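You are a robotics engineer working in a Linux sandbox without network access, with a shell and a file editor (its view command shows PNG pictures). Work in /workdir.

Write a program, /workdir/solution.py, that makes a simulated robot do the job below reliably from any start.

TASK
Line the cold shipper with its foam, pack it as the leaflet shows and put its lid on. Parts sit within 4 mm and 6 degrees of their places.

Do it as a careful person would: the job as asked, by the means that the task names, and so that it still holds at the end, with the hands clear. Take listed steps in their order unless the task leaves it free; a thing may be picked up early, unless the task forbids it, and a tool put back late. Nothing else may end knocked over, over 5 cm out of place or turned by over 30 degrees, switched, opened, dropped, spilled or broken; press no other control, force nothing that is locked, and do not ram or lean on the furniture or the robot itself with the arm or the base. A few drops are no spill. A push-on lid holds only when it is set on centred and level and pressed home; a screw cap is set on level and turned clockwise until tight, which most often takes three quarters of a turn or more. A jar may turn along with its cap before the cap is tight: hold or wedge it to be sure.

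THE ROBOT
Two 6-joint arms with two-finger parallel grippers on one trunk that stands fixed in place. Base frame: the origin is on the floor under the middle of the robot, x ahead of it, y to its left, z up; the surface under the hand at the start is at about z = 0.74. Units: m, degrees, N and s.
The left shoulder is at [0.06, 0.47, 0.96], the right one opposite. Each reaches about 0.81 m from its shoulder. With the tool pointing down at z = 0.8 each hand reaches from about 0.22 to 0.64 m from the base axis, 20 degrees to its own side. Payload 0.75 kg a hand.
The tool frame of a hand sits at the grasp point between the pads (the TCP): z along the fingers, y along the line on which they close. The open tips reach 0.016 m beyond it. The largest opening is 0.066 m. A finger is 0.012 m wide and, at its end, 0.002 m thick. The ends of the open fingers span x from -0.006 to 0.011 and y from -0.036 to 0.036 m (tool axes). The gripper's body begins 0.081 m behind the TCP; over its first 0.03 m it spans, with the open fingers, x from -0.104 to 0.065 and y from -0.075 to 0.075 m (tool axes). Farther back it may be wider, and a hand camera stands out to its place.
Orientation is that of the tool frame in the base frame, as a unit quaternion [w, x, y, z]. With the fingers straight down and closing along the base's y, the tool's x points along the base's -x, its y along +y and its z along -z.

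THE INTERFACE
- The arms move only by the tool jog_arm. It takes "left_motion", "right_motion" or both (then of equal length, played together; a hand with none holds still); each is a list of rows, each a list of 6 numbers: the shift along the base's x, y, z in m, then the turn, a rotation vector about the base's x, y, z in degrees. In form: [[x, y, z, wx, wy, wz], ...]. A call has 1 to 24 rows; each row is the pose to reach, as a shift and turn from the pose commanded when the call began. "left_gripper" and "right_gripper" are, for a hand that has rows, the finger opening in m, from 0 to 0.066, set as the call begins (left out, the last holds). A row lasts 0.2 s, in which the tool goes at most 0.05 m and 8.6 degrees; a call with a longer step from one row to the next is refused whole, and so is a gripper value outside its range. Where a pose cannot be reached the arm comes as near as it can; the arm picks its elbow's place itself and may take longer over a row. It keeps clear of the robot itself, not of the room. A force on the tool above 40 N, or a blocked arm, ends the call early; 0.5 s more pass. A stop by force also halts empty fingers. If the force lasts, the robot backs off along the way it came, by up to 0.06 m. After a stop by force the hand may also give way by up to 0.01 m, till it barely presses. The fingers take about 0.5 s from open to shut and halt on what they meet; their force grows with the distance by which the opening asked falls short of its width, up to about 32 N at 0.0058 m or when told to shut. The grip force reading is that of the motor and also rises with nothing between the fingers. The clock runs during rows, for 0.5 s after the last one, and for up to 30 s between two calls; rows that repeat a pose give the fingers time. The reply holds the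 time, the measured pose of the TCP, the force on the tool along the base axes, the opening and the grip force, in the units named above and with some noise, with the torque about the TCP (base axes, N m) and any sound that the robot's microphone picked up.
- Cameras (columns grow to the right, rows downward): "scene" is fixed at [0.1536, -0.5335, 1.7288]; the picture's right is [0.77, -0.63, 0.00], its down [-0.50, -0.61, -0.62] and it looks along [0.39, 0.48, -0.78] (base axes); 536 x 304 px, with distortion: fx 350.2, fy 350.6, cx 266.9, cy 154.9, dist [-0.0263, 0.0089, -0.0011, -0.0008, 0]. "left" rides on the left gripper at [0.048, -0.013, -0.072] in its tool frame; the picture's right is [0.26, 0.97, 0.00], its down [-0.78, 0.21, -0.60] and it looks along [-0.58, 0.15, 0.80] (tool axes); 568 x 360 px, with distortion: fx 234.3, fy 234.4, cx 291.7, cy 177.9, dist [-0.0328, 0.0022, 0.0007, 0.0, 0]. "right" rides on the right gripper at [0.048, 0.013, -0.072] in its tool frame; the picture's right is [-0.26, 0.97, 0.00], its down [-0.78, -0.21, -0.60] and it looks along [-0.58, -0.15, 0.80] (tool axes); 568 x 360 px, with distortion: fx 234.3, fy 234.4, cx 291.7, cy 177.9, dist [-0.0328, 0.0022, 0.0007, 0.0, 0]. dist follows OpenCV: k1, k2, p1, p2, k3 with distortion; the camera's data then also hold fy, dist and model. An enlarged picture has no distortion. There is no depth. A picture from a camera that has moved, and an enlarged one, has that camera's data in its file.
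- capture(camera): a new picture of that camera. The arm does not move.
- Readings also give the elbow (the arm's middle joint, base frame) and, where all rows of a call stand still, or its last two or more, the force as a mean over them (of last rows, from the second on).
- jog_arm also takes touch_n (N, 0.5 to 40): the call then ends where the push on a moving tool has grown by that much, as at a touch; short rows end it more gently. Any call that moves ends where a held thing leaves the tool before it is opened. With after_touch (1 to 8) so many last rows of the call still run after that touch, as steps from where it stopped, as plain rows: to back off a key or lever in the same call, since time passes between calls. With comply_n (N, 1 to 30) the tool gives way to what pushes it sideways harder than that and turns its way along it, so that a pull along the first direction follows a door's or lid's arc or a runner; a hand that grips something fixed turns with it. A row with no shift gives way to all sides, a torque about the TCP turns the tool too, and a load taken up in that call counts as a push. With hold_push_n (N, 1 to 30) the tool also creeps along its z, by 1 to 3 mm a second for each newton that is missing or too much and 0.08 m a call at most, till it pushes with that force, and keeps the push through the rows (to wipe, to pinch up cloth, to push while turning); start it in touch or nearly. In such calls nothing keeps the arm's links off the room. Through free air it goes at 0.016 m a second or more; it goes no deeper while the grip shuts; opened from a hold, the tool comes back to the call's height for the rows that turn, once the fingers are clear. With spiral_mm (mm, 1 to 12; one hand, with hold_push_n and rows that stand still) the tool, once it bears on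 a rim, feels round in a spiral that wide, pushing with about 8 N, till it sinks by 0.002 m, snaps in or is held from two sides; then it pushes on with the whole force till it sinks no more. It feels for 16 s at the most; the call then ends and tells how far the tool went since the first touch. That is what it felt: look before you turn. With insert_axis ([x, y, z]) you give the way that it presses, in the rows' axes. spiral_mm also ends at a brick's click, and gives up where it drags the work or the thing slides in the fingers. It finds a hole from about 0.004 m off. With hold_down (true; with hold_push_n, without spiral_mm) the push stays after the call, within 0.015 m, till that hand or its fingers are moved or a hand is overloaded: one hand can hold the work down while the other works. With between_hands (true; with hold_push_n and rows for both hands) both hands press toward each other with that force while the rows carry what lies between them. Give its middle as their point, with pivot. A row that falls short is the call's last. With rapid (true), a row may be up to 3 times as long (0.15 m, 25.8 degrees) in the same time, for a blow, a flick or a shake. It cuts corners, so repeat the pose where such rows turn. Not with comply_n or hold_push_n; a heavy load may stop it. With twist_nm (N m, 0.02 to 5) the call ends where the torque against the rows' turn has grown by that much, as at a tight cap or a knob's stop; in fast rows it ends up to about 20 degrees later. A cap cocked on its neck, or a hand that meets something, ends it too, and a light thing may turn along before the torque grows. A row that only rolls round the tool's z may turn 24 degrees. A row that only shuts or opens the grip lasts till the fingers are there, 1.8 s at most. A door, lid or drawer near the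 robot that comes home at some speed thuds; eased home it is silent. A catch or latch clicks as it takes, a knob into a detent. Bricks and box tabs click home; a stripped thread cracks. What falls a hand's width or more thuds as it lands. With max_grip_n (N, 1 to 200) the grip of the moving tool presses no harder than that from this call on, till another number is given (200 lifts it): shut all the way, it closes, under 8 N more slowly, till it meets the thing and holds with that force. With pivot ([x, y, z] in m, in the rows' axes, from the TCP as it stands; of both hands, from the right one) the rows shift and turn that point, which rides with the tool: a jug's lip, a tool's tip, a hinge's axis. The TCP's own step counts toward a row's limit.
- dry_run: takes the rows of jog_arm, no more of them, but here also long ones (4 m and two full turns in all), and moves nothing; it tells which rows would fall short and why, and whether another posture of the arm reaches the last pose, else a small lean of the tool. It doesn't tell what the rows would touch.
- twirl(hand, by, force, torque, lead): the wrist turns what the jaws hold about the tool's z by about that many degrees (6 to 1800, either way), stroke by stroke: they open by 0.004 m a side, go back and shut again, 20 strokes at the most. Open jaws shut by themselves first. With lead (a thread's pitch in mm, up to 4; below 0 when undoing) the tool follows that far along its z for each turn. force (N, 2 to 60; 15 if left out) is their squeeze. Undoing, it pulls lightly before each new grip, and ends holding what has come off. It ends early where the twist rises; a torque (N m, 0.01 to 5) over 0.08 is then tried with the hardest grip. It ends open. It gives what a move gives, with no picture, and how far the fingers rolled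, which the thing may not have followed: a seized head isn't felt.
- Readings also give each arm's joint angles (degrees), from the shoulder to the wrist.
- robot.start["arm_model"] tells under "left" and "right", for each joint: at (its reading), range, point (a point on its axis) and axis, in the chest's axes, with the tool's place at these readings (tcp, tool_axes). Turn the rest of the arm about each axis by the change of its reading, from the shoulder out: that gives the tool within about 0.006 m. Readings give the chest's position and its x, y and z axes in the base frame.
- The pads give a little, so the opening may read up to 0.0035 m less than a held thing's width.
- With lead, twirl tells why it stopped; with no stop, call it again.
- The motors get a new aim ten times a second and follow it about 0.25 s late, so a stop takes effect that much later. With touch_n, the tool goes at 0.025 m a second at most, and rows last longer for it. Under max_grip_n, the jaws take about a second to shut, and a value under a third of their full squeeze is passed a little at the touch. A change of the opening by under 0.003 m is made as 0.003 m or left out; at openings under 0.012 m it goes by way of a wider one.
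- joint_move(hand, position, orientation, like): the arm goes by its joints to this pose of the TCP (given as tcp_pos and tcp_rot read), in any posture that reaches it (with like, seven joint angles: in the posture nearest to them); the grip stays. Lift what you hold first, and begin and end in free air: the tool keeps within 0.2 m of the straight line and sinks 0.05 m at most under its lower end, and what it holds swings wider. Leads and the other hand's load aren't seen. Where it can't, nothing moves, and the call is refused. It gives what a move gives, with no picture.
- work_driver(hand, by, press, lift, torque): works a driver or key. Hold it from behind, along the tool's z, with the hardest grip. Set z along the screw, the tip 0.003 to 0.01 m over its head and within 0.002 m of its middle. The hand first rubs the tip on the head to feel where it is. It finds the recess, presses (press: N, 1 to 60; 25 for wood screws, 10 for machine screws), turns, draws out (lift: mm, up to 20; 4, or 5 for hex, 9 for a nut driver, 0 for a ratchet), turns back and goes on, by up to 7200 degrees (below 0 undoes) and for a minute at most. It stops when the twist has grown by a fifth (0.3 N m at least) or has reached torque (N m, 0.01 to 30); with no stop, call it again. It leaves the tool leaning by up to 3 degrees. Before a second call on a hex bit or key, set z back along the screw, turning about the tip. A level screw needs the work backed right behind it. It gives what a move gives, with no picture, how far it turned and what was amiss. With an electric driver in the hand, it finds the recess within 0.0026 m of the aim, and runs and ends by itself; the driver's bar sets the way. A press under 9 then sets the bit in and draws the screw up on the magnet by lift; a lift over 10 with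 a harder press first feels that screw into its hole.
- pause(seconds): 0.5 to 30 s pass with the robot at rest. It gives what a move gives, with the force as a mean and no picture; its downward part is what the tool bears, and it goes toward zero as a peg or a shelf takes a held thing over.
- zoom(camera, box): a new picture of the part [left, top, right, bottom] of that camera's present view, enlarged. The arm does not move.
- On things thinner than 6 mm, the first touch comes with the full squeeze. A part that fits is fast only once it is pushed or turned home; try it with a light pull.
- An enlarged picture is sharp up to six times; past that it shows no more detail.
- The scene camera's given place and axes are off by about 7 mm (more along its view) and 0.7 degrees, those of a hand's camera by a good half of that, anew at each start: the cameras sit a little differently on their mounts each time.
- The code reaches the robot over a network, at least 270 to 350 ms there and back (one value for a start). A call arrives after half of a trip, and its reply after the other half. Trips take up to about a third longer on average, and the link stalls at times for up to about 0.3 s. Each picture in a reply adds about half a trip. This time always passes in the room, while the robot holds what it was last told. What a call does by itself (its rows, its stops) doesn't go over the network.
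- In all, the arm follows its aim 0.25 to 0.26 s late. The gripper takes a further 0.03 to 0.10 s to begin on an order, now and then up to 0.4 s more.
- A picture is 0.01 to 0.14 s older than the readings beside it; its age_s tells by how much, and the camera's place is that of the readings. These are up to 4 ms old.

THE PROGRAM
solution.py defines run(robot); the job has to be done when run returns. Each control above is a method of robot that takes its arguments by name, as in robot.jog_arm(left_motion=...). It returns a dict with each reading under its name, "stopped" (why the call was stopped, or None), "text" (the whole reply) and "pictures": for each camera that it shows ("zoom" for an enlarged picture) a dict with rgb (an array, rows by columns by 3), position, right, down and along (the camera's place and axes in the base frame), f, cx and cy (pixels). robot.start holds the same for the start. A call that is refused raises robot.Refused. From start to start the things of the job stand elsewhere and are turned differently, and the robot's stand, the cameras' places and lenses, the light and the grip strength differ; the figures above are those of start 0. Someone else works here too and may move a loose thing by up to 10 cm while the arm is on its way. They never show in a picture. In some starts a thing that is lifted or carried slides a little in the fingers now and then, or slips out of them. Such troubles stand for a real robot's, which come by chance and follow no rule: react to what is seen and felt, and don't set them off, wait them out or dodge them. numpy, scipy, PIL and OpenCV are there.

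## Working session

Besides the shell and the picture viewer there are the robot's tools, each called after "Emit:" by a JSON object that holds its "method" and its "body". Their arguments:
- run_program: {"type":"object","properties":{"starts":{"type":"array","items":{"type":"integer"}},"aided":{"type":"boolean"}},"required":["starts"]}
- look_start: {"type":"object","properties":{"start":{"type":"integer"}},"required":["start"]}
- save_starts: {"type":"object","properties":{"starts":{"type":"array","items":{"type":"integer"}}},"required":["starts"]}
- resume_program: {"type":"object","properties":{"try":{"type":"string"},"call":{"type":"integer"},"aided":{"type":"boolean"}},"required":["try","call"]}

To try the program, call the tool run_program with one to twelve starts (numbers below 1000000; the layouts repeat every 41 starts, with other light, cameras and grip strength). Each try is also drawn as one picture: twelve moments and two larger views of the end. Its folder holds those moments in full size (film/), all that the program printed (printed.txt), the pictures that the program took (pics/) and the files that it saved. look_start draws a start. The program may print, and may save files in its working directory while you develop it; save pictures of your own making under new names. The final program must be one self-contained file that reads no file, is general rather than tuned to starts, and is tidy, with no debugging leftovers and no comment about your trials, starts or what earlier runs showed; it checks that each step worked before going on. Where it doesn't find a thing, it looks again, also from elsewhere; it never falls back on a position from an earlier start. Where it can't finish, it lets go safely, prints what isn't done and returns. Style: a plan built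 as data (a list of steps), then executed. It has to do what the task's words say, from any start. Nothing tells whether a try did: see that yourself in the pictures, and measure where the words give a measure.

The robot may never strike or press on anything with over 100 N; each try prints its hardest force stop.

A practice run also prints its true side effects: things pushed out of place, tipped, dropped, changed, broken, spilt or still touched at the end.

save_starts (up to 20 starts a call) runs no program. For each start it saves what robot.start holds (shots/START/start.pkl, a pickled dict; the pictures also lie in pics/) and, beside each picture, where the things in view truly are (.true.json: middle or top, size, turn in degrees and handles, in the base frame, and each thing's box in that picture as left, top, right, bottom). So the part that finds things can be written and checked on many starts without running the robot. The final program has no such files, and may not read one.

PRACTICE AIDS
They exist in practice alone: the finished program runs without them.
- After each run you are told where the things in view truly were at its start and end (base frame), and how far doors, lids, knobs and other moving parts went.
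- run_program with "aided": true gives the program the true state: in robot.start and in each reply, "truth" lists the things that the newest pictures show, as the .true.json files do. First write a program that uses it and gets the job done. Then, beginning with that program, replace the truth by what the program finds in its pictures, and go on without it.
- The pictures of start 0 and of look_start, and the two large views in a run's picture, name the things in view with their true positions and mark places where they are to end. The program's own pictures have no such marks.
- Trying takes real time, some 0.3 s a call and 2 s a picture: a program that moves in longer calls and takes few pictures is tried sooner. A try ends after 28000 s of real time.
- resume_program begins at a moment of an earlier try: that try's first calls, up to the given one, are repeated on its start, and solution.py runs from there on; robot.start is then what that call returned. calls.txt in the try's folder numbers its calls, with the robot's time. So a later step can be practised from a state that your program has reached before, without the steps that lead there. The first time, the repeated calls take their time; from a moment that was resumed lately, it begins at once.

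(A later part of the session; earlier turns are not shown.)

```bash
cd /workdir && wc -l src/*.py && cat src/a_head.py src/b_arm.py
```

```text
   95 src/a_head.py
  144 src/b_arm.py
   83 src/c_shapes.py
   85 src/d_parts.py
   83 src/e_picture.py
  222 src/f_belief.py
  207 src/g_track.py
  104 src/h_search.py
  187 src/i_hand.py
  260 src/j_world.py
  213 src/k_choice.py
  281 src/l_job.py
 1964 total
"""Line a cold shipper with foam, pack it as its leaflet shows and put the lid on."""
from collections import Counter, namedtuple
from itertools import product

import cv2
import numpy as np
from scipy import ndimage
from scipy.spatial import ConvexHull
from scipy.spatial.distance import cdist
from scipy.spatial.transform import Rotation

DEG = np.pi / 180
MM = 0.001
TABLE = 0.74
HANDS = ("left", "right")


# ---------------------------------------------------------------- rigid poses

def rot(vector):
    return cv2.Rodrigues(np.asarray(vector, float))[0]


def rotvec(matrix):
    return Rotation.from_matrix(matrix).as_rotvec()


def pose(position=(0, 0, 0), axes=None):
    T = np.eye(4)
    T[:3, 3] = position
    if axes is not None:
        T[:3, :3] = axes
    return T


def flat(x, y, yaw, z=TABLE):
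    return pose((x, y, z), rot((0, 0, yaw)))


def inv(T):
    return pose(-T[:3, :3].T @ T[:3, 3], T[:3, :3].T)


def apply(T, points):
    """Points carried by a pose, or by each of an array of poses."""
    shift = T[:3, 3] if T.ndim == 2 else T[..., None, :3, 3]
    return np.asarray(points, float) @ T[..., :3, :3].swapaxes(-1, -2) + shift


def moved(T, step):
    """T shifted by step[:3] and turned about its own origin by step[3:], in base axes."""
    return pose(T[:3, 3] + step[:3], rot(step[3:]) @ T[:3, :3])


def between(A, B):
    """The step that takes pose A to pose B."""
    return np.r_[B[:3, 3] - A[:3, 3], rotvec(B[:3, :3] @ A[:3, :3].T)]


def distance(A, B):
    """How far apart two poses are, a radian counting as a tenth of a metre."""
    return np.linalg.norm(between(A, B) * np.repeat([1, 0.1], 3))


def raised(T, height):
    return pose((0, 0, height)) @ T


def yaw_of(T):
    return np.arctan2(T[1, 0] - T[0, 1], T[0, 0] + T[1, 1])


def wrap(angle, period=2 * np.pi):
    return (angle + period / 2) % period - period / 2


def unit(vector):
    vector = np.asarray(vector, float)
    return vector / np.maximum(np.linalg.norm(vector, axis=-1, keepdims=True), 1e-12)


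def excess(value, free, scale):
    return (np.maximum(value - free, 0) / scale) ** 2


def grid(*axes):
    return np.stack(np.meshgrid(*axes, indexing="ij"), -1).reshape(-1, len(axes))


DOWN = np.diag([-1.0, 1.0, -1.0])


def tool_pose(position, heading=0.0, lean=0.0, slant=0.0):
    """Fingers down, the camera facing `heading`; `lean` swings the tips that way, `slant` aside."""
    return pose(position, rot((0, 0, heading)) @ rot((slant, 0, 0)) @ rot((0, -lean, 0)) @ DOWN)

# ---------------------------------------------------------------- the arms

class Trouble(Exception):
    """A step did not work out."""


JOINTS = [0, 1, 3, 4, 5, 6]
OPEN = 0.066
ARM_RADIUS = 0.045
WRIST = 0.2    # from the wrist to the tool's centre
REACH = 0.596  # from the shoulder to the wrist, at most
CRANK = 11.3 * DEG  # the bend in the upper arm


class Arm:
    """Kinematics and readings of one arm."""

    def __init__(self, hand, start):
        model = start["arm_model"][hand]
        chest = np.round(start["chest position"], 2)
        self.hand = hand
        self.zero = np.array(model["at"])[JOINTS] * DEG
        self.limits = np.array(model["range"])[JOINTS] * DEG + [4 * DEG, -4 * DEG]
        self.limits[[1, 2, 4], [1, 0, 0]] = np.array([69, 24, 12]) * DEG
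        self.points = np.array(model["point"])[JOINTS] + chest
        self.axes = unit(np.array(model["axis"])[JOINTS])
        self.shoulder = self.points[1]
        axes = Rotation.from_matrix(np.array(model["tool_axes"]).T).as_matrix()
        self.home = pose(np.array(model["tcp"]) + chest, axes)
        self.command = self.home.copy()
        self.read(start)

    def chain(self, q):
        """Tool pose, and a point on each joint's axis with that axis."""
        R, t, points, axes = np.eye(3), np.zeros(3), [], []
        for point, axis, angle in zip(self.points, self.axes, q - self.zero):
            points.append(R @ point + t)
            axes.append(R @ axis)
            R = R @ rot(axis * angle)
            t = points[-1] - R @ point
        return pose(t, R) @ self.home, np.array(points), np.array(axes)

    def fk(self, q):
        return self.chain(q)[0]

    def jacobian(self, q):
        T, points, axes = self.chain(q)
        return T, np.c_[np.cross(axes, T[:3, 3] - points), axes].T

    def stretch(self, wrist):
        """Angles of shoulder and elbow for places of the wrist, given from the shoulder."""
        length = np.minimum(np.linalg.norm(wrist, axis=-1), REACH)
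        bones = np.linalg.norm(self.points[[2, 4]] - self.points[[1, 2]], axis=1)
        half = np.arccos(length / bones.sum())
        return np.arccos(wrist[..., 2] / length) - half - CRANK, 2 * half + CRANK

    def seed(self, T):
        """Rough joint angles for a pose, with the elbow up and the wrist bent down."""
        wrist = apply(T @ inv(self.home), self.points[4]) - self.shoulder
        shoulder, elbow = self.stretch(wrist)
        bearing = np.arctan2(wrist[1], wrist[0])
        sense = np.sign(self.axes[0, 2])
        roll = wrap(bearing - yaw_of(T @ pose(axes=DOWN)))
        return np.array([sense * bearing, shoulder, elbow, 0, max(np.pi - shoulder - elbow, 0.5),
                         sense * roll])

    def ik(self, T, q=None):
        """Joint angles that read as pose T, or None."""
        q = self.seed(T) if q is None else q.copy()
        for _ in range(25):
            here, J = self.jacobian(q)
            error = between(here, T)
            if np.abs(error).max() < 2e-5:
                q[5] = wrap(q[5])
                return q
            step = np.linalg.solve(J.T @ J + 1e-6 * np.eye(6), J.T @ error)
            q += step * min(1, 0.35 / np.abs(step).max())
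            q[2] = max(q[2], 15 * DEG)
        return None

    def allows(self, q):
        return np.all(q >= self.limits[:, 0]) and np.all(q <= self.limits[:, 1])

    def read(self, reply):
        """Blend the rounded readings into precise joint angles."""
        angles = np.array(reply[self.hand + "_joint angles"])[JOINTS] * DEG
        w, *xyz = reply[self.hand + "_tcp_rot"]
        told = pose(reply[self.hand + "_tcp_pos"], Rotation.from_quat([*xyz, w]).as_matrix())
        T, J = self.jacobian(angles)
        weight = 1 / np.repeat([0.15 * MM, 0.12 * DEG], 3)
        A = np.r_[J * weight[:, None], np.eye(6) / (0.04 * DEG)]
        b = np.r_[between(T, told) * weight, np.zeros(6)]
        self.q = angles + np.linalg.lstsq(A, b, rcond=None)[0]
        self.reading = self.fk(self.q)
        self.width = reply[self.hand + "_width"]


class Lag:
    """How far an arm's soft joints trail their commands, by sag, friction and a load's weight."""

    SAG = np.array([0, -1.22, -0.55, 0, -0.03, 0])
    FRICTION = np.array([0.29, 0.85, 0.43, 0.15, 0.09, 0.38])
    DOUBT = np.array([0.04, 0.15, 0.15, 0.05, 0.08, 0.05])
    STIFFNESS = np.array([60, 220, 290, 60, 100, 15])  # N m a radian
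    SCATTER = np.r_[np.array([0.6, 0.6, 1.0]) * MM, np.full(3, 0.16 * DEG)]

    def __init__(self, arm):
        self.arm, self.rest, self.side = arm, arm.q, np.zeros(6)
        self.weights = np.r_[self.SAG * DEG, self.FRICTION * DEG, 0]
        self.cov = np.diag(np.r_[self.DOUBT * DEG, self.DOUBT * DEG, 0] ** 2)

    def terms(self, q, side):
        T, points, axes = self.arm.chain(q)
        scale = np.array([1, np.hypot(*(points[4] - points[1])[:2]) / 0.5, 1, 1, 1, 1])
        lever = np.cross(axes, T[:3, 3] - points)[:, 2]
        return np.c_[np.diag(scale), np.diag(scale * side), lever / self.STIFFNESS]

    def carry(self, weight):
        self.weights[-1] = weight
        self.cov[-1] = self.cov[:, -1] = 0
        self.cov[-1, -1] = (0.5 * weight) ** 2

    def neutral(self):
        """The command that leaves the arm where it is without pushing on anything."""
        self.rest, self.side = self.arm.q, np.zeros(6)
        return self.arm.fk(self.lead(self.rest))

    def lead(self, q):
        """The command that takes the joints on to q."""
        self.side = np.clip(self.side + (q - self.rest) / (0.03 * DEG), -1, 1)
        self.rest = q
        return q + self.terms(q, self.side) @ self.weights

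    def learn(self, command, way):
        """Refine the weights from where a move through free air has ended."""
        terms, J = self.terms(self.arm.q, self.side), self.arm.jacobian(self.arm.q)[1]
        self.cov[:6, :6] += np.diag(self.DOUBT * DEG) ** 2 * min(0.05 + way, 0.6)
        H, miss = J @ terms, J @ (command - self.arm.q - terms @ self.weights)
        trust = np.linalg.inv(H @ self.cov @ H.T + np.diag(self.SCATTER ** 2))
        gain = self.cov @ H.T @ trust / max(1, miss @ trust @ miss / 25)
        self.weights = self.weights + gain @ miss
        self.cov = self.cov - gain @ H @ self.cov
        self.rest = command - terms @ self.weights
```

```bash
cd /workdir && cat src/i_hand.py src/j_world.py
```

```text
# ---------------------------------------------------------------- moving a hand

def camera_pose(data):
    axes = Rotation.from_matrix(np.c_[data["right"], data["down"], data["along"]])
    return pose(data["position"], axes.as_matrix())


def hand_points(opening):
    """Points on the fingers, and points on the gripper's body, in the tool frame."""
    def on_edges(solids):
        ends = np.concatenate([solid.body.ends for solid in solids])
        return np.unique(np.linspace(ends[:, 0], ends[:, 1], 4).reshape(-1, 3).round(5), axis=0)
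    fingers = [on_edges(finger(side)) + (0, side * opening / 2, 0) for side in (-1, 1)]
    return np.concatenate(fingers), on_edges(GRIPPER)


class Hand:
    """Moves one hand through true poses."""

    FAST, SLOW, CREEP = 0.022, 0.008, 0.004  # metres a row
    OUTLINE = np.concatenate(hand_points(OPEN))

    def __init__(self, robot, belief, name):
        self.robot, self.name, self.other = robot, name, None
        self.arm = Arm(name, robot.start)
        self.lag, self.tool = Lag(self.arm), Tool(belief, self.arm)
        self.fingers = [Frame(belief, "finger", np.eye(4), spread(0, 0), self.tool, finger(side))
                        for side in (-1, 1)]
        mount = inv(self.arm.home) @ camera_pose(robot.start["pictures"][name])
        self.camera = Frame(belief, name, mount, spread(3, 0.4), self.tool)
        self.load = self.hold = None
        self.take_in(robot.start)

    def take_in(self, reply):
        self.reply = reply
        self.arm.read(reply)
        self.tool.follow()
        for side, frame in zip((-1, 1), self.fingers):
            frame.put(pose((0, side * self.arm.width / 2, 0)), spread(0.15, 0.05), self.tool)

    def call(self, control, **arguments):
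        try:
            reply = control(**arguments)
        except self.robot.Refused as refusal:
            raise Trouble(f"a move of the {self.name} hand was refused: {refusal}") from None
        self.take_in(reply)
        self.other.take_in(reply)
        return reply

    def anchor(self):
        """Command the present pose outright, so that relative moves have a known origin."""
        T = self.lag.neutral()
        *xyz, w = Rotation.from_matrix(T[:3, :3]).as_quat().tolist()
        self.arm.command = T
        self.call(self.robot.joint_move, hand=self.name, position=T[:3, 3].tolist(),
                  orientation=[w, *xyz], like=self.reply[self.name + "_joint angles"])

    def jog(self, commands, opening=None, **options):
        """Send commanded poses, in steps and calls of a size that the robot takes."""
        poses = [self.arm.command]
        for T in commands:
            last, step = poses[-1], between(poses[-1], T)
            count = 1 + int(max(np.linalg.norm(step[:3]) / 0.048, np.linalg.norm(step[3:]) / 0.14))
            poses += [moved(last, step * (k + 1) / count) for k in range(count)]
        if opening is not None:
            options[self.name + "_gripper"] = float(np.clip(opening, 0, OPEN))
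        for part in np.array_split(poses[1:], (len(poses) + 22) // 24):
            rows = [between(self.arm.command, T) / np.repeat([1, DEG], 3) for T in part]
            options[self.name + "_motion"] = np.array(rows).tolist()
            reply = self.call(self.robot.jog_arm, **options)
            self.arm.command = part[-1]
            short = "out of reach" in reply["text"] or distance(part[-1], self.arm.reading) > 0.06
            if reply["stopped"] or short:
                self.anchor()
                raise Trouble(reply["stopped"] or f"the {self.name} hand fell short")
            if self.load and not self.grips():
                raise Trouble(f"the {self.load.name} has left the fingers")

    def within_reach(self, T):
        """The pose, leant towards the shoulder by as little as the arm's length asks for."""
        to = (self.tool.parent.world() - T)[:3, 3]
        far = np.linalg.norm(to)
        most = np.arccos(np.clip((WRIST ** 2 + far ** 2 - REACH ** 2) / (2 * WRIST * far), -1, 1))
        lean = max(np.arccos(-T[:3, 2] @ to / far) - most, 0)
        return moved(T, np.r_[0, 0, 0, lean * unit(np.cross(to, T[:3, 2]))])

    def joints(self, T, near=None):
        q = self.tool.solve(self.within_reach(T), near)
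        if q is None:
            raise Trouble(f"the {self.name} hand cannot reach {T[:3, 3].round(3)}")
        return q

    def line(self, T, pace):
        """Joint angles along the straight way to a pose, with a gentle start and end."""
        here, first, last = self.tool.world(), self.arm.q, self.joints(T)
        change = self.tool.at(last) @ inv(here)
        way = last - first
        rough = np.sign(self.arm.axes[0, 2]) * (way[0] - way[5])
        turn = rough + wrap(yaw_of(change) - rough)
        tilt = rotvec(rot((0, 0, -turn)) @ change[:3, :3])
        shift = T[:3, 3] - here[:3, 3]
        size = max(np.linalg.norm(shift), 0.25 * max(np.abs(way).max(), abs(turn)))
        shares = np.linspace(0, 1, 3 + int(size / pace))[1:]
        return [self.joints(pose(here[:3, 3] + t * shift,
                                 rot((0, 0, t * turn)) @ rot(t * tilt) @ here[:3, :3]),
                            first + t * way)
                for t in shares ** 2 * (3 - 2 * shares)]

    def glide(self, T, pace=SLOW, opening=None, free=True):
        """Go straight to a pose; return the step that is still missing."""
        before = self.arm.q
        commands = [self.lag.lead(q) for q in self.line(T, pace)]
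        self.jog([self.arm.fk(q) for q in commands], opening)
        miss = between(self.tool.world(), self.within_reach(T))
        if free and np.linalg.norm(miss[:3]) > 0.012:
            self.anchor()
            raise Trouble(f"the {self.name} hand was held back")
        if free:
            self.lag.learn(commands[-1], np.linalg.norm(self.arm.q - before))
        return miss

    def settle(self, T, tolerance=1.2 * MM):
        """Go to a pose through free air and correct what friction leaves over."""
        for _ in range(4):
            miss = self.glide(T)
            if np.linalg.norm(miss * [1, 1, 0.5, 0.1, 0.1, 0.1]) < tolerance:
                break

    def outline(self):
        """Points of the hand and its load, in the tool frame."""
        if self.load is None:
            return self.OUTLINE
        return np.r_[self.OUTLINE, apply(inv(self.tool.world()), self.load.points())]

    def above(self, T, floor):
        """The pose, raised till the hand and its load are above some height."""
        for _ in range(3):
            T = raised(T, max(0, floor - apply(self.within_reach(T), self.outline())[:, 2].min()))
        return T

    def travel(self, T, floor, opening=None):
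        """Go up, across at no less than some height, and down to a pose."""
        here = self.tool.world()
        start, end = self.above(here, floor), self.above(T, floor)
        if start[2, 3] > here[2, 3] + 5 * MM:
            self.glide(start, self.FAST)
        self.glide(end, self.FAST, opening)
        if end[2, 3] > T[2, 3] + 5 * MM:
            self.glide(T, self.FAST)

    def pinch(self):
        """The pose of the place between the fingertips, in the frame of the load."""
        return inv(self.load.local) @ pose(PINCH)

    def grips(self):
        """Whether the fingers stand as far apart as they should in their hold."""
        return 0.3 * self.hold.grip.width < self.arm.width < self.hold.grip.width + 4 * MM

    def close(self, thing, hold, force):
        """Grip a thing; the fingers centre it and turn its faces flat against themselves."""
        self.hold, local = hold, inv(self.tool.world()) @ thing.world()
        self.jog([self.arm.command] * 2, 0, max_grip_n=force)
        if not self.grips():
            raise Trouble(f"the fingers did not close on the {thing.name}")
        face, up = (local @ hold.tool)[:3, 1], local[:3, 2]
        turn = np.cross(face, (0, 1, 0)) if hold.grip.plane else np.cross(up, unit(up * (1, 0, 1)))
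        point = apply(local @ hold.tool, PINCH)
        local = pose(point * (1, 0, 1), rot(turn)) @ pose(-point) @ local
        self.load, thing.local = thing, local
        self.bear(thing.kind.weight)
        squashed = thing.kind.soft_axis is not None
        doubt = spread((1, 0.4, 1.2), (1, 1.5, 1), 0.08 * squashed)
        thing.put(local, doubt, self.tool, self.pinch())
        thing.squash = squashed * min(self.arm.width / hold.grip.width - 1, 0)

    def open(self):
        """Stop pressing and open the fingers."""
        opening, self.load, self.hold = self.hold.grip.width + ROOM, None, None
        self.bear(0)
        self.jog([self.lag.neutral()] * 3, opening)

    def bear(self, weight):
        """A change of load bends the arm a little."""
        self.tool.blur(Tool.WOBBLE * min(abs(weight - self.lag.weights[-1]), 1.5))
        self.lag.carry(weight)


# ---------------------------------------------------------------- looking at the bench

WORK_AREA = (0.22, 0.86), (-0.56, 0.58)
NUDGE = on_bench(1.5, 0.7)
SHOVE = on_bench(12, 6)
ANYWHERE = on_bench(30, 10)
IN_PLACE = spread((0.6, 0.6, 0.2), (0.5, 0.1, 0.4))
ASKEW = spread((3, 3, 4), (8, 3, 2))
ELBOW_ROOM = 0.21
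DRIFT = spread(0.3, 0.015)


class World:
    """The hands, the cameras and the things, and the looking that keeps track of them."""

    def __init__(self, robot):
        self.robot, self.belief, self.bench = robot, Belief(), Bench()
        self.hands = left, right = [Hand(robot, self.belief, name) for name in HANDS]
        left.other, right.other = right, left
        self.scene = Frame(self.belief, "scene", camera_pose(robot.start["pictures"]["scene"]),
                           spread((6, 6, 10), 0.6))
        self.lenses = {camera: Picture(robot.start["pictures"][camera.name], camera)
                       for camera in (self.scene, left.camera, right.camera)}
        kinds = SHIPPER, RACK, PAD, LID, BRICK, BRICK, JAR, JAR, LONG, LONG, SHORT, SHORT
        self.things = [Thing(self.belief, kind.name, kind) for kind in kinds]
        self.shipper, self.rack = self.things[:2]
        for thing, (_, slot) in zip(self.things[-4:], RACK_SLOTS):
            thing.put(slot, IN_PLACE, self.rack)

    def standing(self, without=None):
        """The things that are known to stand on the bench."""
        return [thing for thing in self.things
                if thing.solids and thing.parent is None and thing is not without]

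    def holder(self, thing):
        return next((hand for hand in self.hands if hand.load is thing), None)

    def capture(self, camera):
        picture = Picture(self.robot.capture(camera=camera.name)["pictures"][camera.name], camera)
        self.scene.blur(DRIFT)
        for hand in self.hands:
            hand.tool.blur(DRIFT / 2)
            if hand.camera is camera and hand.load is None:
                fit = Fit(self.belief, hand.fingers, [picture])
                if fit.good():
                    fit.accept()
        return picture

    def zoom(self, camera, *things, margin=0.03):
        """An enlarged picture of some things, in a list that is empty if they are out of view."""
        lens, points = self.lenses[camera], np.concatenate([thing.points() for thing in things])
        pixels = lens.project(points)
        room = margin * lens.f[0] / np.linalg.norm(points.mean(0) - camera.world()[:3, 3])
        low, high = np.clip([pixels.min(0) - room, pixels.max(0) + room], 0, lens.size).astype(int)
        if np.min(high - low) < 16:
            return []
        reply = self.robot.zoom(camera=camera.name, box=[*low.tolist(), *high.tolist()])
        return [Picture(reply["pictures"]["zoom"], camera)]

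    def track(self, thing, pictures, *doubts, about=None, quality=0.55):
        """Fit a thing to pictures, with each added doubt in turn till it fits well."""
        cov, best, about = self.belief.cov, None, thing.level() if about is None else about
        for doubt in doubts or [spread(0, 0)]:
            self.belief.cov = cov.copy()
            thing.blur(doubt * (thing is not self.rack), about)
            fit = Fit(self.belief, thing.family(), pictures)
            if fit.good(quality) and (best is None or fit.quality > best[0].quality + 0.08):
                best = fit, self.belief.cov
            if fit.good(0.8):
                break
        self.belief.cov = best[1] if best else cov
        if best:
            best[0].accept()
        return best and best[0]

    def overlaps(self, thing):
        """Whether the middle of a thing lies where another one stands."""
        for other in self.standing(thing):
            hull = cv2.convexHull(other.points()[:, :2].astype(np.float32))
            if cv2.pointPolygonTest(hull, thing.middle()[:2].tolist(), True) > -5 * MM:
                return True
        return False

    def search(self, thing, picture, region=WORK_AREA, rest=np.eye(4)):
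        """Look for a thing all over a picture; its edges have to confirm what its colours hint.

        Returns its pose and a closer picture of it, or None. The belief stays as it was."""
        belief, heading, found = self.belief, yaw_of(thing.world()), []
        saved = thing.local, thing.parent, belief.cov.copy(), bool(thing.solids)
        thing.put(thing.local, ANYWHERE, about=inv(rest))
        thing.show()
        poses, spots = likely_poses(thing, picture, region, rest, heading), 0
        while poses and spots < 4 and not found:
            near = [np.linalg.norm(T[:3, 3] - poses[0][:3, 3]) < 0.035 for T in poses]
            tries, poses = ([T for T, n in zip(poses, near) if n == side] for side in (True, False))
            thing.local = tries[0]
            if self.overlaps(thing) or likeness(thing, picture) < 0.2:
                continue
            spots += 1
            closer = self.zoom(picture.camera, thing, margin=0.04)
            for thing.local in tries[:3]:
                fit = Fit(belief, thing.family(), closer, within=0.008)
                belief.trial = fit.trial
                if fit.good(0.66) and likeness(thing, picture) > 0.35 and not self.overlaps(thing):
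                    found.append((fit.quality, len(found), thing.world(), closer))
                belief.trial = np.zeros(len(fit.trial))
                if found and fit.quality > 0.9:
                    break
        thing.local, thing.parent, belief.cov, known = saved
        thing.show(known)
        return max(found)[2:] if found else None

    def search_places(self, thing, picture):
        """Look whether a lost part stands in a place of its kind in the shipper or the rack."""
        places = [(self.shipper, step.seat) for step in PLAN if step.kind is thing.kind]
        places += [(self.rack, slot) for kind, slot in RACK_SLOTS if kind is thing.kind]
        for host, place in places if thing.lost else ():
            others = [part.local for part in host.family() if part.kind is thing.kind]
            if not host.solids or any(np.abs(T - place)[:2, 3].max() < 0.02 for T in others):
                continue
            thing.put(place, IN_PLACE, host)
            thing.show()
            if likeness(thing, picture) > 0.2 and self.in_view(picture.camera, thing) > 0.25:
                closer = self.zoom(picture.camera, host)
                if self.track(thing, closer, IN_PLACE, ASKEW, about=np.eye(4), quality=0.75):
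                    return True
            thing.lose()
        return False

    def adopt(self, thing, T, pictures):
        """Believe that a thing stands where a search has found it."""
        thing.put(T, spread(0, 0))
        thing.blur(ANYWHERE, thing.level())
        thing.show()
        fit = Fit(self.belief, thing.family(), pictures, within=0)
        if fit.good():
            fit.accept()

    def floor(self, hand, T):
        """The height that a hand and its load have to keep on their way to a pose."""
        way = np.linspace(hand.tool.world()[:2, 3], T[:2, 3], 20)
        low = apply(T, hand.outline()) - T[:3, 3]
        sweep = np.linalg.norm(low[low[:, 2] < 0.11, :2], axis=1).max()
        tops = [TABLE + (0.04 if all(thing.solids for thing in self.things) else 0.12)]
        for thing in self.standing(hand.load):
            if np.linalg.norm(way - thing.middle()[:2], axis=1).min() < thing.radius() + sweep:
                tops.append(thing.points()[:, 2].max())
        return max(tops) + 0.022

    def travel(self, hand, T, opening=None):
        """Take a hand to a pose over the things, with the other hand out of its way."""
        self.make_room(hand, T)
        hand.travel(T, self.floor(hand, T), opening)

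    def make_room(self, hand, T):
        """See to it that the other hand is clear of a hand's way to a pose."""
        way = hand.tool.sweep(hand.joints(T))
        if cdist(way, hand.other.tool.sweep(hand.other.arm.q)).min() < ELBOW_ROOM - 0.02:
            self.watch(hand.other, T[:3, 3], way)

    def watch(self, hand, point, way=None):
        """Hold a hand with its camera facing a point, clear of the other arm and of its way."""
        shoulder, here = hand.arm.shoulder[:2], hand.tool.world()
        other = hand.other.tool.sweep(hand.other.arm.q)
        least = min(0.13, cdist(hand.tool.sweep(hand.arm.q), other).min() - 0.01)
        posts = grid(np.arange(0.25, 0.5, 0.04), shoulder[1] + np.arange(-0.52, 0.53, 0.04))
        out, sight = posts - shoulder, point[:2] - posts
        radius, away = np.linalg.norm([out, sight], axis=2)
        cost = (((away - 0.3) / 0.05) ** 2 + excess(np.abs(radius - 0.42), 0.1, 0.04)
                - np.sum(unit(out) * unit(sight), 1) + 3 * np.hypot(*(posts - here[:2, 3]).T))
        for k in np.argsort(cost):
            T = tool_pose((*posts[k], 1.0), np.arctan2(*sight[k, ::-1]), 15 * DEG)
            q = hand.tool.solve(T)
            if q is None or cdist(hand.tool.sweep(q), other).min() < least:
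                continue
            there = np.r_[hand.tool.balls(q), [T[:3, 3]]]
            if cdist(there, other if way is None else way).min() > ELBOW_ROOM:
                if distance(here, T) > 0.05:
                    hand.travel(T, self.floor(hand, T), None if hand.load else OPEN)
                return
        raise Trouble(f"the {hand.name} hand cannot get out of the way")

    def views(self):
        """Pictures of the whole bench: by the scene camera, then by the hands from all over."""
        for hand in self.hands:
            side = np.sign(hand.arm.shoulder[1])
            hand.anchor()
            hand.travel(tool_pose((0.24, side * 0.7, 1.02), side * 50 * DEG), TABLE + 0.2)
        yield self.capture(self.scene)
        for x, y, heading in (0.3, 0.2, -15), (0.28, 0.38, 0), (0.45, 0.36, -70), (0.45, 0.16, 40):
            for hand in self.hands:
                side = np.sign(hand.arm.shoulder[1])
                hand.travel(tool_pose((x, side * y, 1.05), side * heading * DEG), TABLE + 0.2)
                yield self.capture(hand.camera)

    def survey(self):
        """Find every thing whose place is unknown, and map the bench."""
        for count, picture in enumerate(self.views()):
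            for thing in self.standing():
                self.track(thing, [picture], quality=0.7)
            absent = set()
            for thing in self.things:
                if thing.solids or thing.parent or thing.kind in absent:
                    continue
                if self.search_places(thing, picture):
                    continue
                for rest in thing.kind.rests[:1 + (count > 0)]:
                    if found := self.search(thing, picture, rest=rest):
                        self.adopt(thing, *found)
                        break
                else:
                    absent.add(thing.kind)
            missing = sorted({thing.name for thing in self.things if not thing.solids})
            self.bench.add(picture, not missing)
            if not missing and count >= 2:
                return
        raise Trouble("not found: " + ", ".join(missing))

    def in_view(self, camera, thing, *ignored):
        """The share of a thing that a camera should see, were some others not in the way."""
        eye, lens = camera.world()[:3, 3], self.lenses[camera]
        points, _, seen = sketch(thing, eye, [f for f in self.belief.frames if f not in ignored])
        whole = sketch(thing, eye, thing.family())[2]
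        return np.sum(lens.contains(lens.project(points[seen > 0]))) / max(np.sum(whole > 0), 1)

    def pictures(self, hand, thing, *more):
        """What a hand's own camera shows, and what the other cameras see of some things."""
        cameras = [camera for camera in (self.scene, hand.other.camera)
                   if self.in_view(camera, thing, *more) > 0.4]
        if not cameras:
            self.watch(hand.other, thing.middle())
        return [self.capture(hand.camera)] + [picture for camera in cameras or [hand.other.camera]
                                              for picture in self.zoom(camera, thing, *more)]

    def locate(self, thing, pictures):
        """Update a standing thing from pictures, and search around if it is not in its place."""
        if fit := self.track(thing, pictures, NUDGE, SHOVE, quality=0.72):
            return self.recount(fit, pictures)
        region = [(middle - 0.14, middle + 0.14) for middle in thing.middle()[:2]]
        rest = min(thing.kind.rests, key=lambda rest: abs(rest - thing.world())[2, 2])
        for camera in [self.scene] + [hand.camera for hand in self.hands]:
            if found := self.search(thing, self.capture(camera), region, rest):
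                if distance(found[0], thing.world()) > 0.012:
                    self.adopt(thing, *found)
                pictures = pictures + found[1]
                fit = self.track(thing, pictures, NUDGE, SHOVE, quality=0.45)
                return fit and self.recount(fit, pictures)
        if not (fit := self.track(thing, pictures, NUDGE)):
            thing.lose()
            raise Trouble(f"the {thing.name} is not where it was")
        return self.recount(fit, pictures)

    def recount(self, fit, pictures):
        """Check that all the parts in the shipper or the rack are still there."""
        for part in fit.unseen():
            if part.parent and not self.track(part, pictures, ASKEW, about=np.eye(4), quality=0.7):
                part.lose()
                raise Trouble(f"the {part.name} is not where it was")
```

```bash
cd /workdir && cat src/l_job.py
```

```text
# ---------------------------------------------------------------- the plan

class Step:
    """One part into its seat, given in the shipper's frame as x, y, z (mm) and a turn (degrees).

    `edges` are the heights over the seat at which the part's foot passes close by something;
    down to the last one it keeps `inward` millimetres away from the wall."""

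    def __init__(self, title, kind, seat, edges, inward=0):
        *place, turn = seat
        self.title, self.kind = title, kind
        self.seat = pose(np.array(place) * MM, rot((0, 0, turn * DEG)))
        x, y = -inward * np.sign(place[:2])
        self.gates = MM * np.array([(x, y, edge) for edge in edges[:-1]] + [(0, 0, edges[-1])])


PLAN = [
    Step("lay the floor pad in", PAD, (0, 0, 4, 0), [78]),
    Step("stand the first long panel in", LONG, (0, 59.5, 16, 0), [66, 10], inward=4),
    Step("stand the second long panel in", LONG, (0, -59.5, 16, 0), [66, 10], inward=4),
    Step("stand the first short panel in", SHORT, (105.5, 0, 16, 90), [96, 10], inward=4),
    Step("stand the second short panel in", SHORT, (-105.5, 0, 16, 90), [96, 10], inward=4),
    Step("put the first ice brick in its slot", BRICK, (80, 0, 16, 90), [96, 10], inward=3),
    Step("put the second ice brick in its slot", BRICK, (-80, 0, 16, 90), [96, 10], inward=3),
    Step("put the first jar in its pocket", JAR, (36, 0, 16, 0), [96, 10]),
    Step("put the second jar in its pocket", JAR, (-36, 0, 16, 0), [96, 10]),
    Step("put the lid on", LID, (0, 0, 84, 0), [28, 0]),
]


# ---------------------------------------------------------------- doing the steps

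ATTEMPTS = 8
TOLERANCE = np.array([4 * MM, 6 * DEG])
PROBES = 2.2 * MM * np.array([(0, 0, 0), (0, 0, 0), (1, 0, 0), (-1, 0, 0), (0, 1, 0), (0, -1, 0)])
SETTLING = spread((0.5, 0.1, 0.5), (0.3, 0.7, 0.3))
SLIDING = spread((5, 0.5, 6), (1.5, 8, 1.5))


class Job:
    """Works through the plan, checking each step and trying again where one did not work."""

    def __init__(self, robot):
        self.world = World(robot)
        self.chooser = Chooser(self.world)
        self.done, self.tries = {}, Counter()

    def remaining(self):
        """The steps that are left, each with the part that it is to use."""
        world, pairs = self.world, []
        parts = [thing for thing in world.things if thing not in self.done.values()]
        parts.sort(key=lambda thing: (not world.holder(thing), thing.parent is world.rack,
                                      round(abs(thing.middle() - world.shipper.middle()).sum(), 2)
                                      * (thing.parent is not world.rack)))
        for step in PLAN:
            if step not in self.done:
                pairs.append((step, next(thing for thing in parts if thing.kind is step.kind)))
                parts.remove(pairs[-1][1])
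        return pairs

    def grasp(self, thing, hold, force=200):
        """Close a hand on a thing, having looked at it from close by."""
        world, hand, host = self.world, hold.hand, thing.parent or thing

        def aim(height=0.0):
            return raised(thing.world() @ hold.tool, height)

        def look(tolerance):
            before = aim()
            world.locate(host, world.pictures(hand, host))
            if distance(before, aim()) > tolerance:
                raise Trouble(f"the {thing.name} has been moved")

        self.chooser.uses[hold.key] += 1
        depth = thing.points()[:, 2].max() - apply(aim(), hand.OUTLINE)[:, 2].min()
        world.travel(hand, aim(depth + 0.04), OPEN)
        look(0.025)
        hand.glide(aim(depth + 0.015), opening=hold.grip.width + ROOM)
        hand.settle(aim(depth + 5 * MM), 2 * MM)
        if hand.glide(aim(), free=False)[2] < -6 * MM:
            raise Trouble(f"the fingers did not get down around the {thing.name}")
        if not world.track(host, [world.capture(hand.camera)], NUDGE, quality=0.65):
            look(0.008)
        if np.linalg.norm(between(hand.tool.world(), aim())[:3]) > 2.5 * MM:
            hand.glide(aim(), free=False)
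        hand.close(thing, hold, force)

    def lift(self, thing, hold):
        if hold.hand.load is not thing:
            self.grasp(thing, hold)
            hold.hand.glide(raised(hold.hand.tool.world(), 0.025))

    def check_load(self, hand, *pictures):
        """See how the load sits in the fingers; it may have slid."""
        if not self.world.track(hand.load, pictures, SETTLING, SLIDING, about=hand.pinch()):
            print(f"cannot see the {hand.load.name} in the hand")

    def release(self, hand, host=None):
        """Let go of the load where it is, in the shipper or on the bench, and rise clear of it."""
        thing = hand.load
        T = thing.world()
        if host:
            thing.put(inv(host.world()) @ T, spread(1.5, 1.5), host)
        else:
            thing.put(flat(*T[:2, 3], yaw_of(T)), on_bench(3, 2))
        hand.open()
        hand.glide(hand.above(hand.tool.world(), (host or thing).points()[:, 2].max() + 0.025))
        self.world.locate(host or thing, self.world.pictures(hand, host or thing))

    def slide(self, thing, hold, spot):
        hand = hold.hand
        self.grasp(thing, hold, force=15)
        try:
            self.world.make_room(hand, spot @ inv(thing.local))
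            hand.glide(raised(spot @ inv(thing.local), 1 * MM), free=False)
        finally:
            self.release(hand)

    def relay(self, step, thing):
        """Stand a part on a free spot of the bench from where it can go in."""
        hold, spot = self.chooser.relay(step, thing)
        hand = hold.hand
        self.lift(thing, hold)
        self.world.travel(hand, raised(spot @ inv(thing.local), 0.02))
        self.check_load(hand, self.world.capture(hand.camera))
        hand.glide(raised(spot @ inv(thing.local), -4 * MM), hand.CREEP, free=False)
        self.release(hand)

    def insert(self, hand, step):
        """Lower the load into its seat past each edge, looking and feeling on the way."""
        world, thing, shipper = self.world, hand.load, self.world.shipper
        seat = self.chooser.seat(step, hand.hold)
        pad = self.done[PLAN[0]] if step.kind in (BRICK, JAR) else None

        def aim(gate, height):
            frame = pad.world() @ inv(self.nearest_seat(PLAN[0], pad)) if pad else shipper.world()
            return raised(frame @ pose(gate) @ seat @ inv(thing.local), height)

        def look():
            before, pictures = shipper.middle(), world.pictures(hand, shipper, thing)
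            world.locate(shipper, pictures)
            if np.linalg.norm(shipper.middle() - before) > 0.02:
                raise Trouble("the shipper has been moved")
            self.check_load(hand, *pictures)

        def line_up(gate):
            hand.glide(aim(gate, 7 * MM), free=False)
            for _ in range(3):
                before = aim(gate, 0)
                look()
                hand.settle(aim(gate, 4 * MM))
                if distance(before, aim(gate, 0)) < 2 * MM:
                    break

        def pass_edge(gate):
            """Whether the load goes down past an edge, at or right beside the expected place."""
            for probe in PROBES:
                line_up(gate + probe)
                depth = min(gate[2] + 3 * MM, 0.016)
                short = -hand.glide(aim(gate + probe, -depth), hand.CREEP, free=False)[2]
                if depth > gate[2]:
                    look()
                    short = between(aim(np.zeros(3), 0), hand.tool.world())[2] + 1.5 * MM
                if short < 5 * MM:
                    return True
            return False

        def centre():
            """Nudge a lid, which no pocket guides, till it lies in the middle."""
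            for _ in range(4):
                off = between(hand.tool.world(), aim(np.zeros(3), 0))
                if np.hypot(*off[:2]) < 0.9 * MM:
                    break
                hand.glide(aim(np.zeros(3), 0), free=False)
                look()

        world.travel(hand, aim(step.gates[0], 0.02))
        world.watch(hand.other, (shipper.world() @ seat)[:3, 3])
        look()
        if not all(pass_edge(gate) for gate in step.gates):
            raise Trouble(f"the {thing.name} catches on an edge")
        if step.kind is LID:
            centre()
        self.tries[step] += 1
        self.release(hand, shipper)

    @staticmethod
    def nearest_seat(step, thing):
        return min(step.seat @ twins(step.kind), key=lambda seat: distance(seat, thing.local))

    def misfit(self, step, thing):
        """How far a part in the shipper is from its place, and how far it is turned."""
        middle = pose(thing.kind.size * (0, 0, 0.5))
        off = between(self.nearest_seat(step, thing) @ middle, thing.local @ middle)
        return np.linalg.norm(off[:3]), np.linalg.norm(off[3:5] if step.kind is JAR else off[3:])

    def seated(self, step, thing):
        """Whether a part is well within the tolerance, or stays about within it once it was."""
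        if thing.kind is not step.kind or thing.parent is not self.world.shipper:
            return False
        share = min((0.5 if step.kind is LID else 0.8) + 0.1 * self.tries[step], 1)
        share = 1.4 if self.done.get(step) is thing else share
        return np.all(self.misfit(step, thing) < share * TOLERANCE)

    def advance(self):
        """Do the next thing that brings the first of the remaining steps nearer."""
        remaining = self.remaining()
        step, thing = remaining[0]
        if slide := self.chooser.shipper_slide(remaining):
            return self.slide(*slide)
        direct, relayed = np.ravel(self.chooser.ways(step, thing, self.world.shipper.world()[None]))
        if min(direct, relayed) >= NEVER and not self.world.holder(thing):
            if thing.parent is None and (slide := self.chooser.part_slide(thing)):
                return self.slide(*slide)
            raise Trouble(f"no hand can bring the {thing.name} to its seat")
        if direct >= min(relayed, NEVER):
            return self.relay(step, thing)
        hold = self.chooser.direct(step, thing)
        self.lift(thing, hold)
        return self.insert(hold.hand, step)

    def recover(self):
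        """Open a hand that has missed or lost its load, and lift both hands clear."""
        for hand in self.world.hands:
            if hand.hold and not (hand.load and hand.grips()):
                if hand.load:
                    hand.load.lose()
                hand.open()
            here = hand.tool.world()
            clear = hand.above(here, self.world.floor(hand, here))
            if distance(here, clear) > 3 * MM:
                hand.glide(clear)

    def take_stock(self):
        """Find what is missing, and note which steps are done as things now stand."""
        if not all(thing.solids for thing in self.world.things):
            self.world.survey()
        if not any(hand.load for hand in self.world.hands):
            self.done = {step: thing for step, thing in product(PLAN, self.world.things)
                         if self.seated(step, thing)}

    def work(self):
        """Go on till all steps are done or too many rounds have brought no progress."""
        troubled, most, rounds = False, 0, 0
        while len(self.done) < len(PLAN) and rounds < ATTEMPTS:
            try:
                if troubled:
                    self.recover()
                self.take_stock()
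                if self.remaining():
                    self.advance()
                self.take_stock()
                troubled = False
            except Trouble as trouble:
                print(f"trouble: {trouble}")
                troubled = True
            rounds = 0 if len(self.done) > most else rounds + 1
            most = max(most, len(self.done))

    def withdraw(self, hand):
        """Put down what a hand still holds and take it away from the work."""
        if hand.load:
            self.recover()
        for step, thing in self.remaining():
            if thing is hand.load:
                self.relay(step, thing)
        self.world.watch(hand, self.world.shipper.middle())


def run(robot):
    job = Job(robot)
    job.work()
    for hand in job.world.hands:
        try:
            job.withdraw(hand)
        except Trouble as trouble:
            print(f"trouble: {trouble}")
    for step in PLAN:
        print("done:" if step in job.done else "NOT done:", step.title)
```

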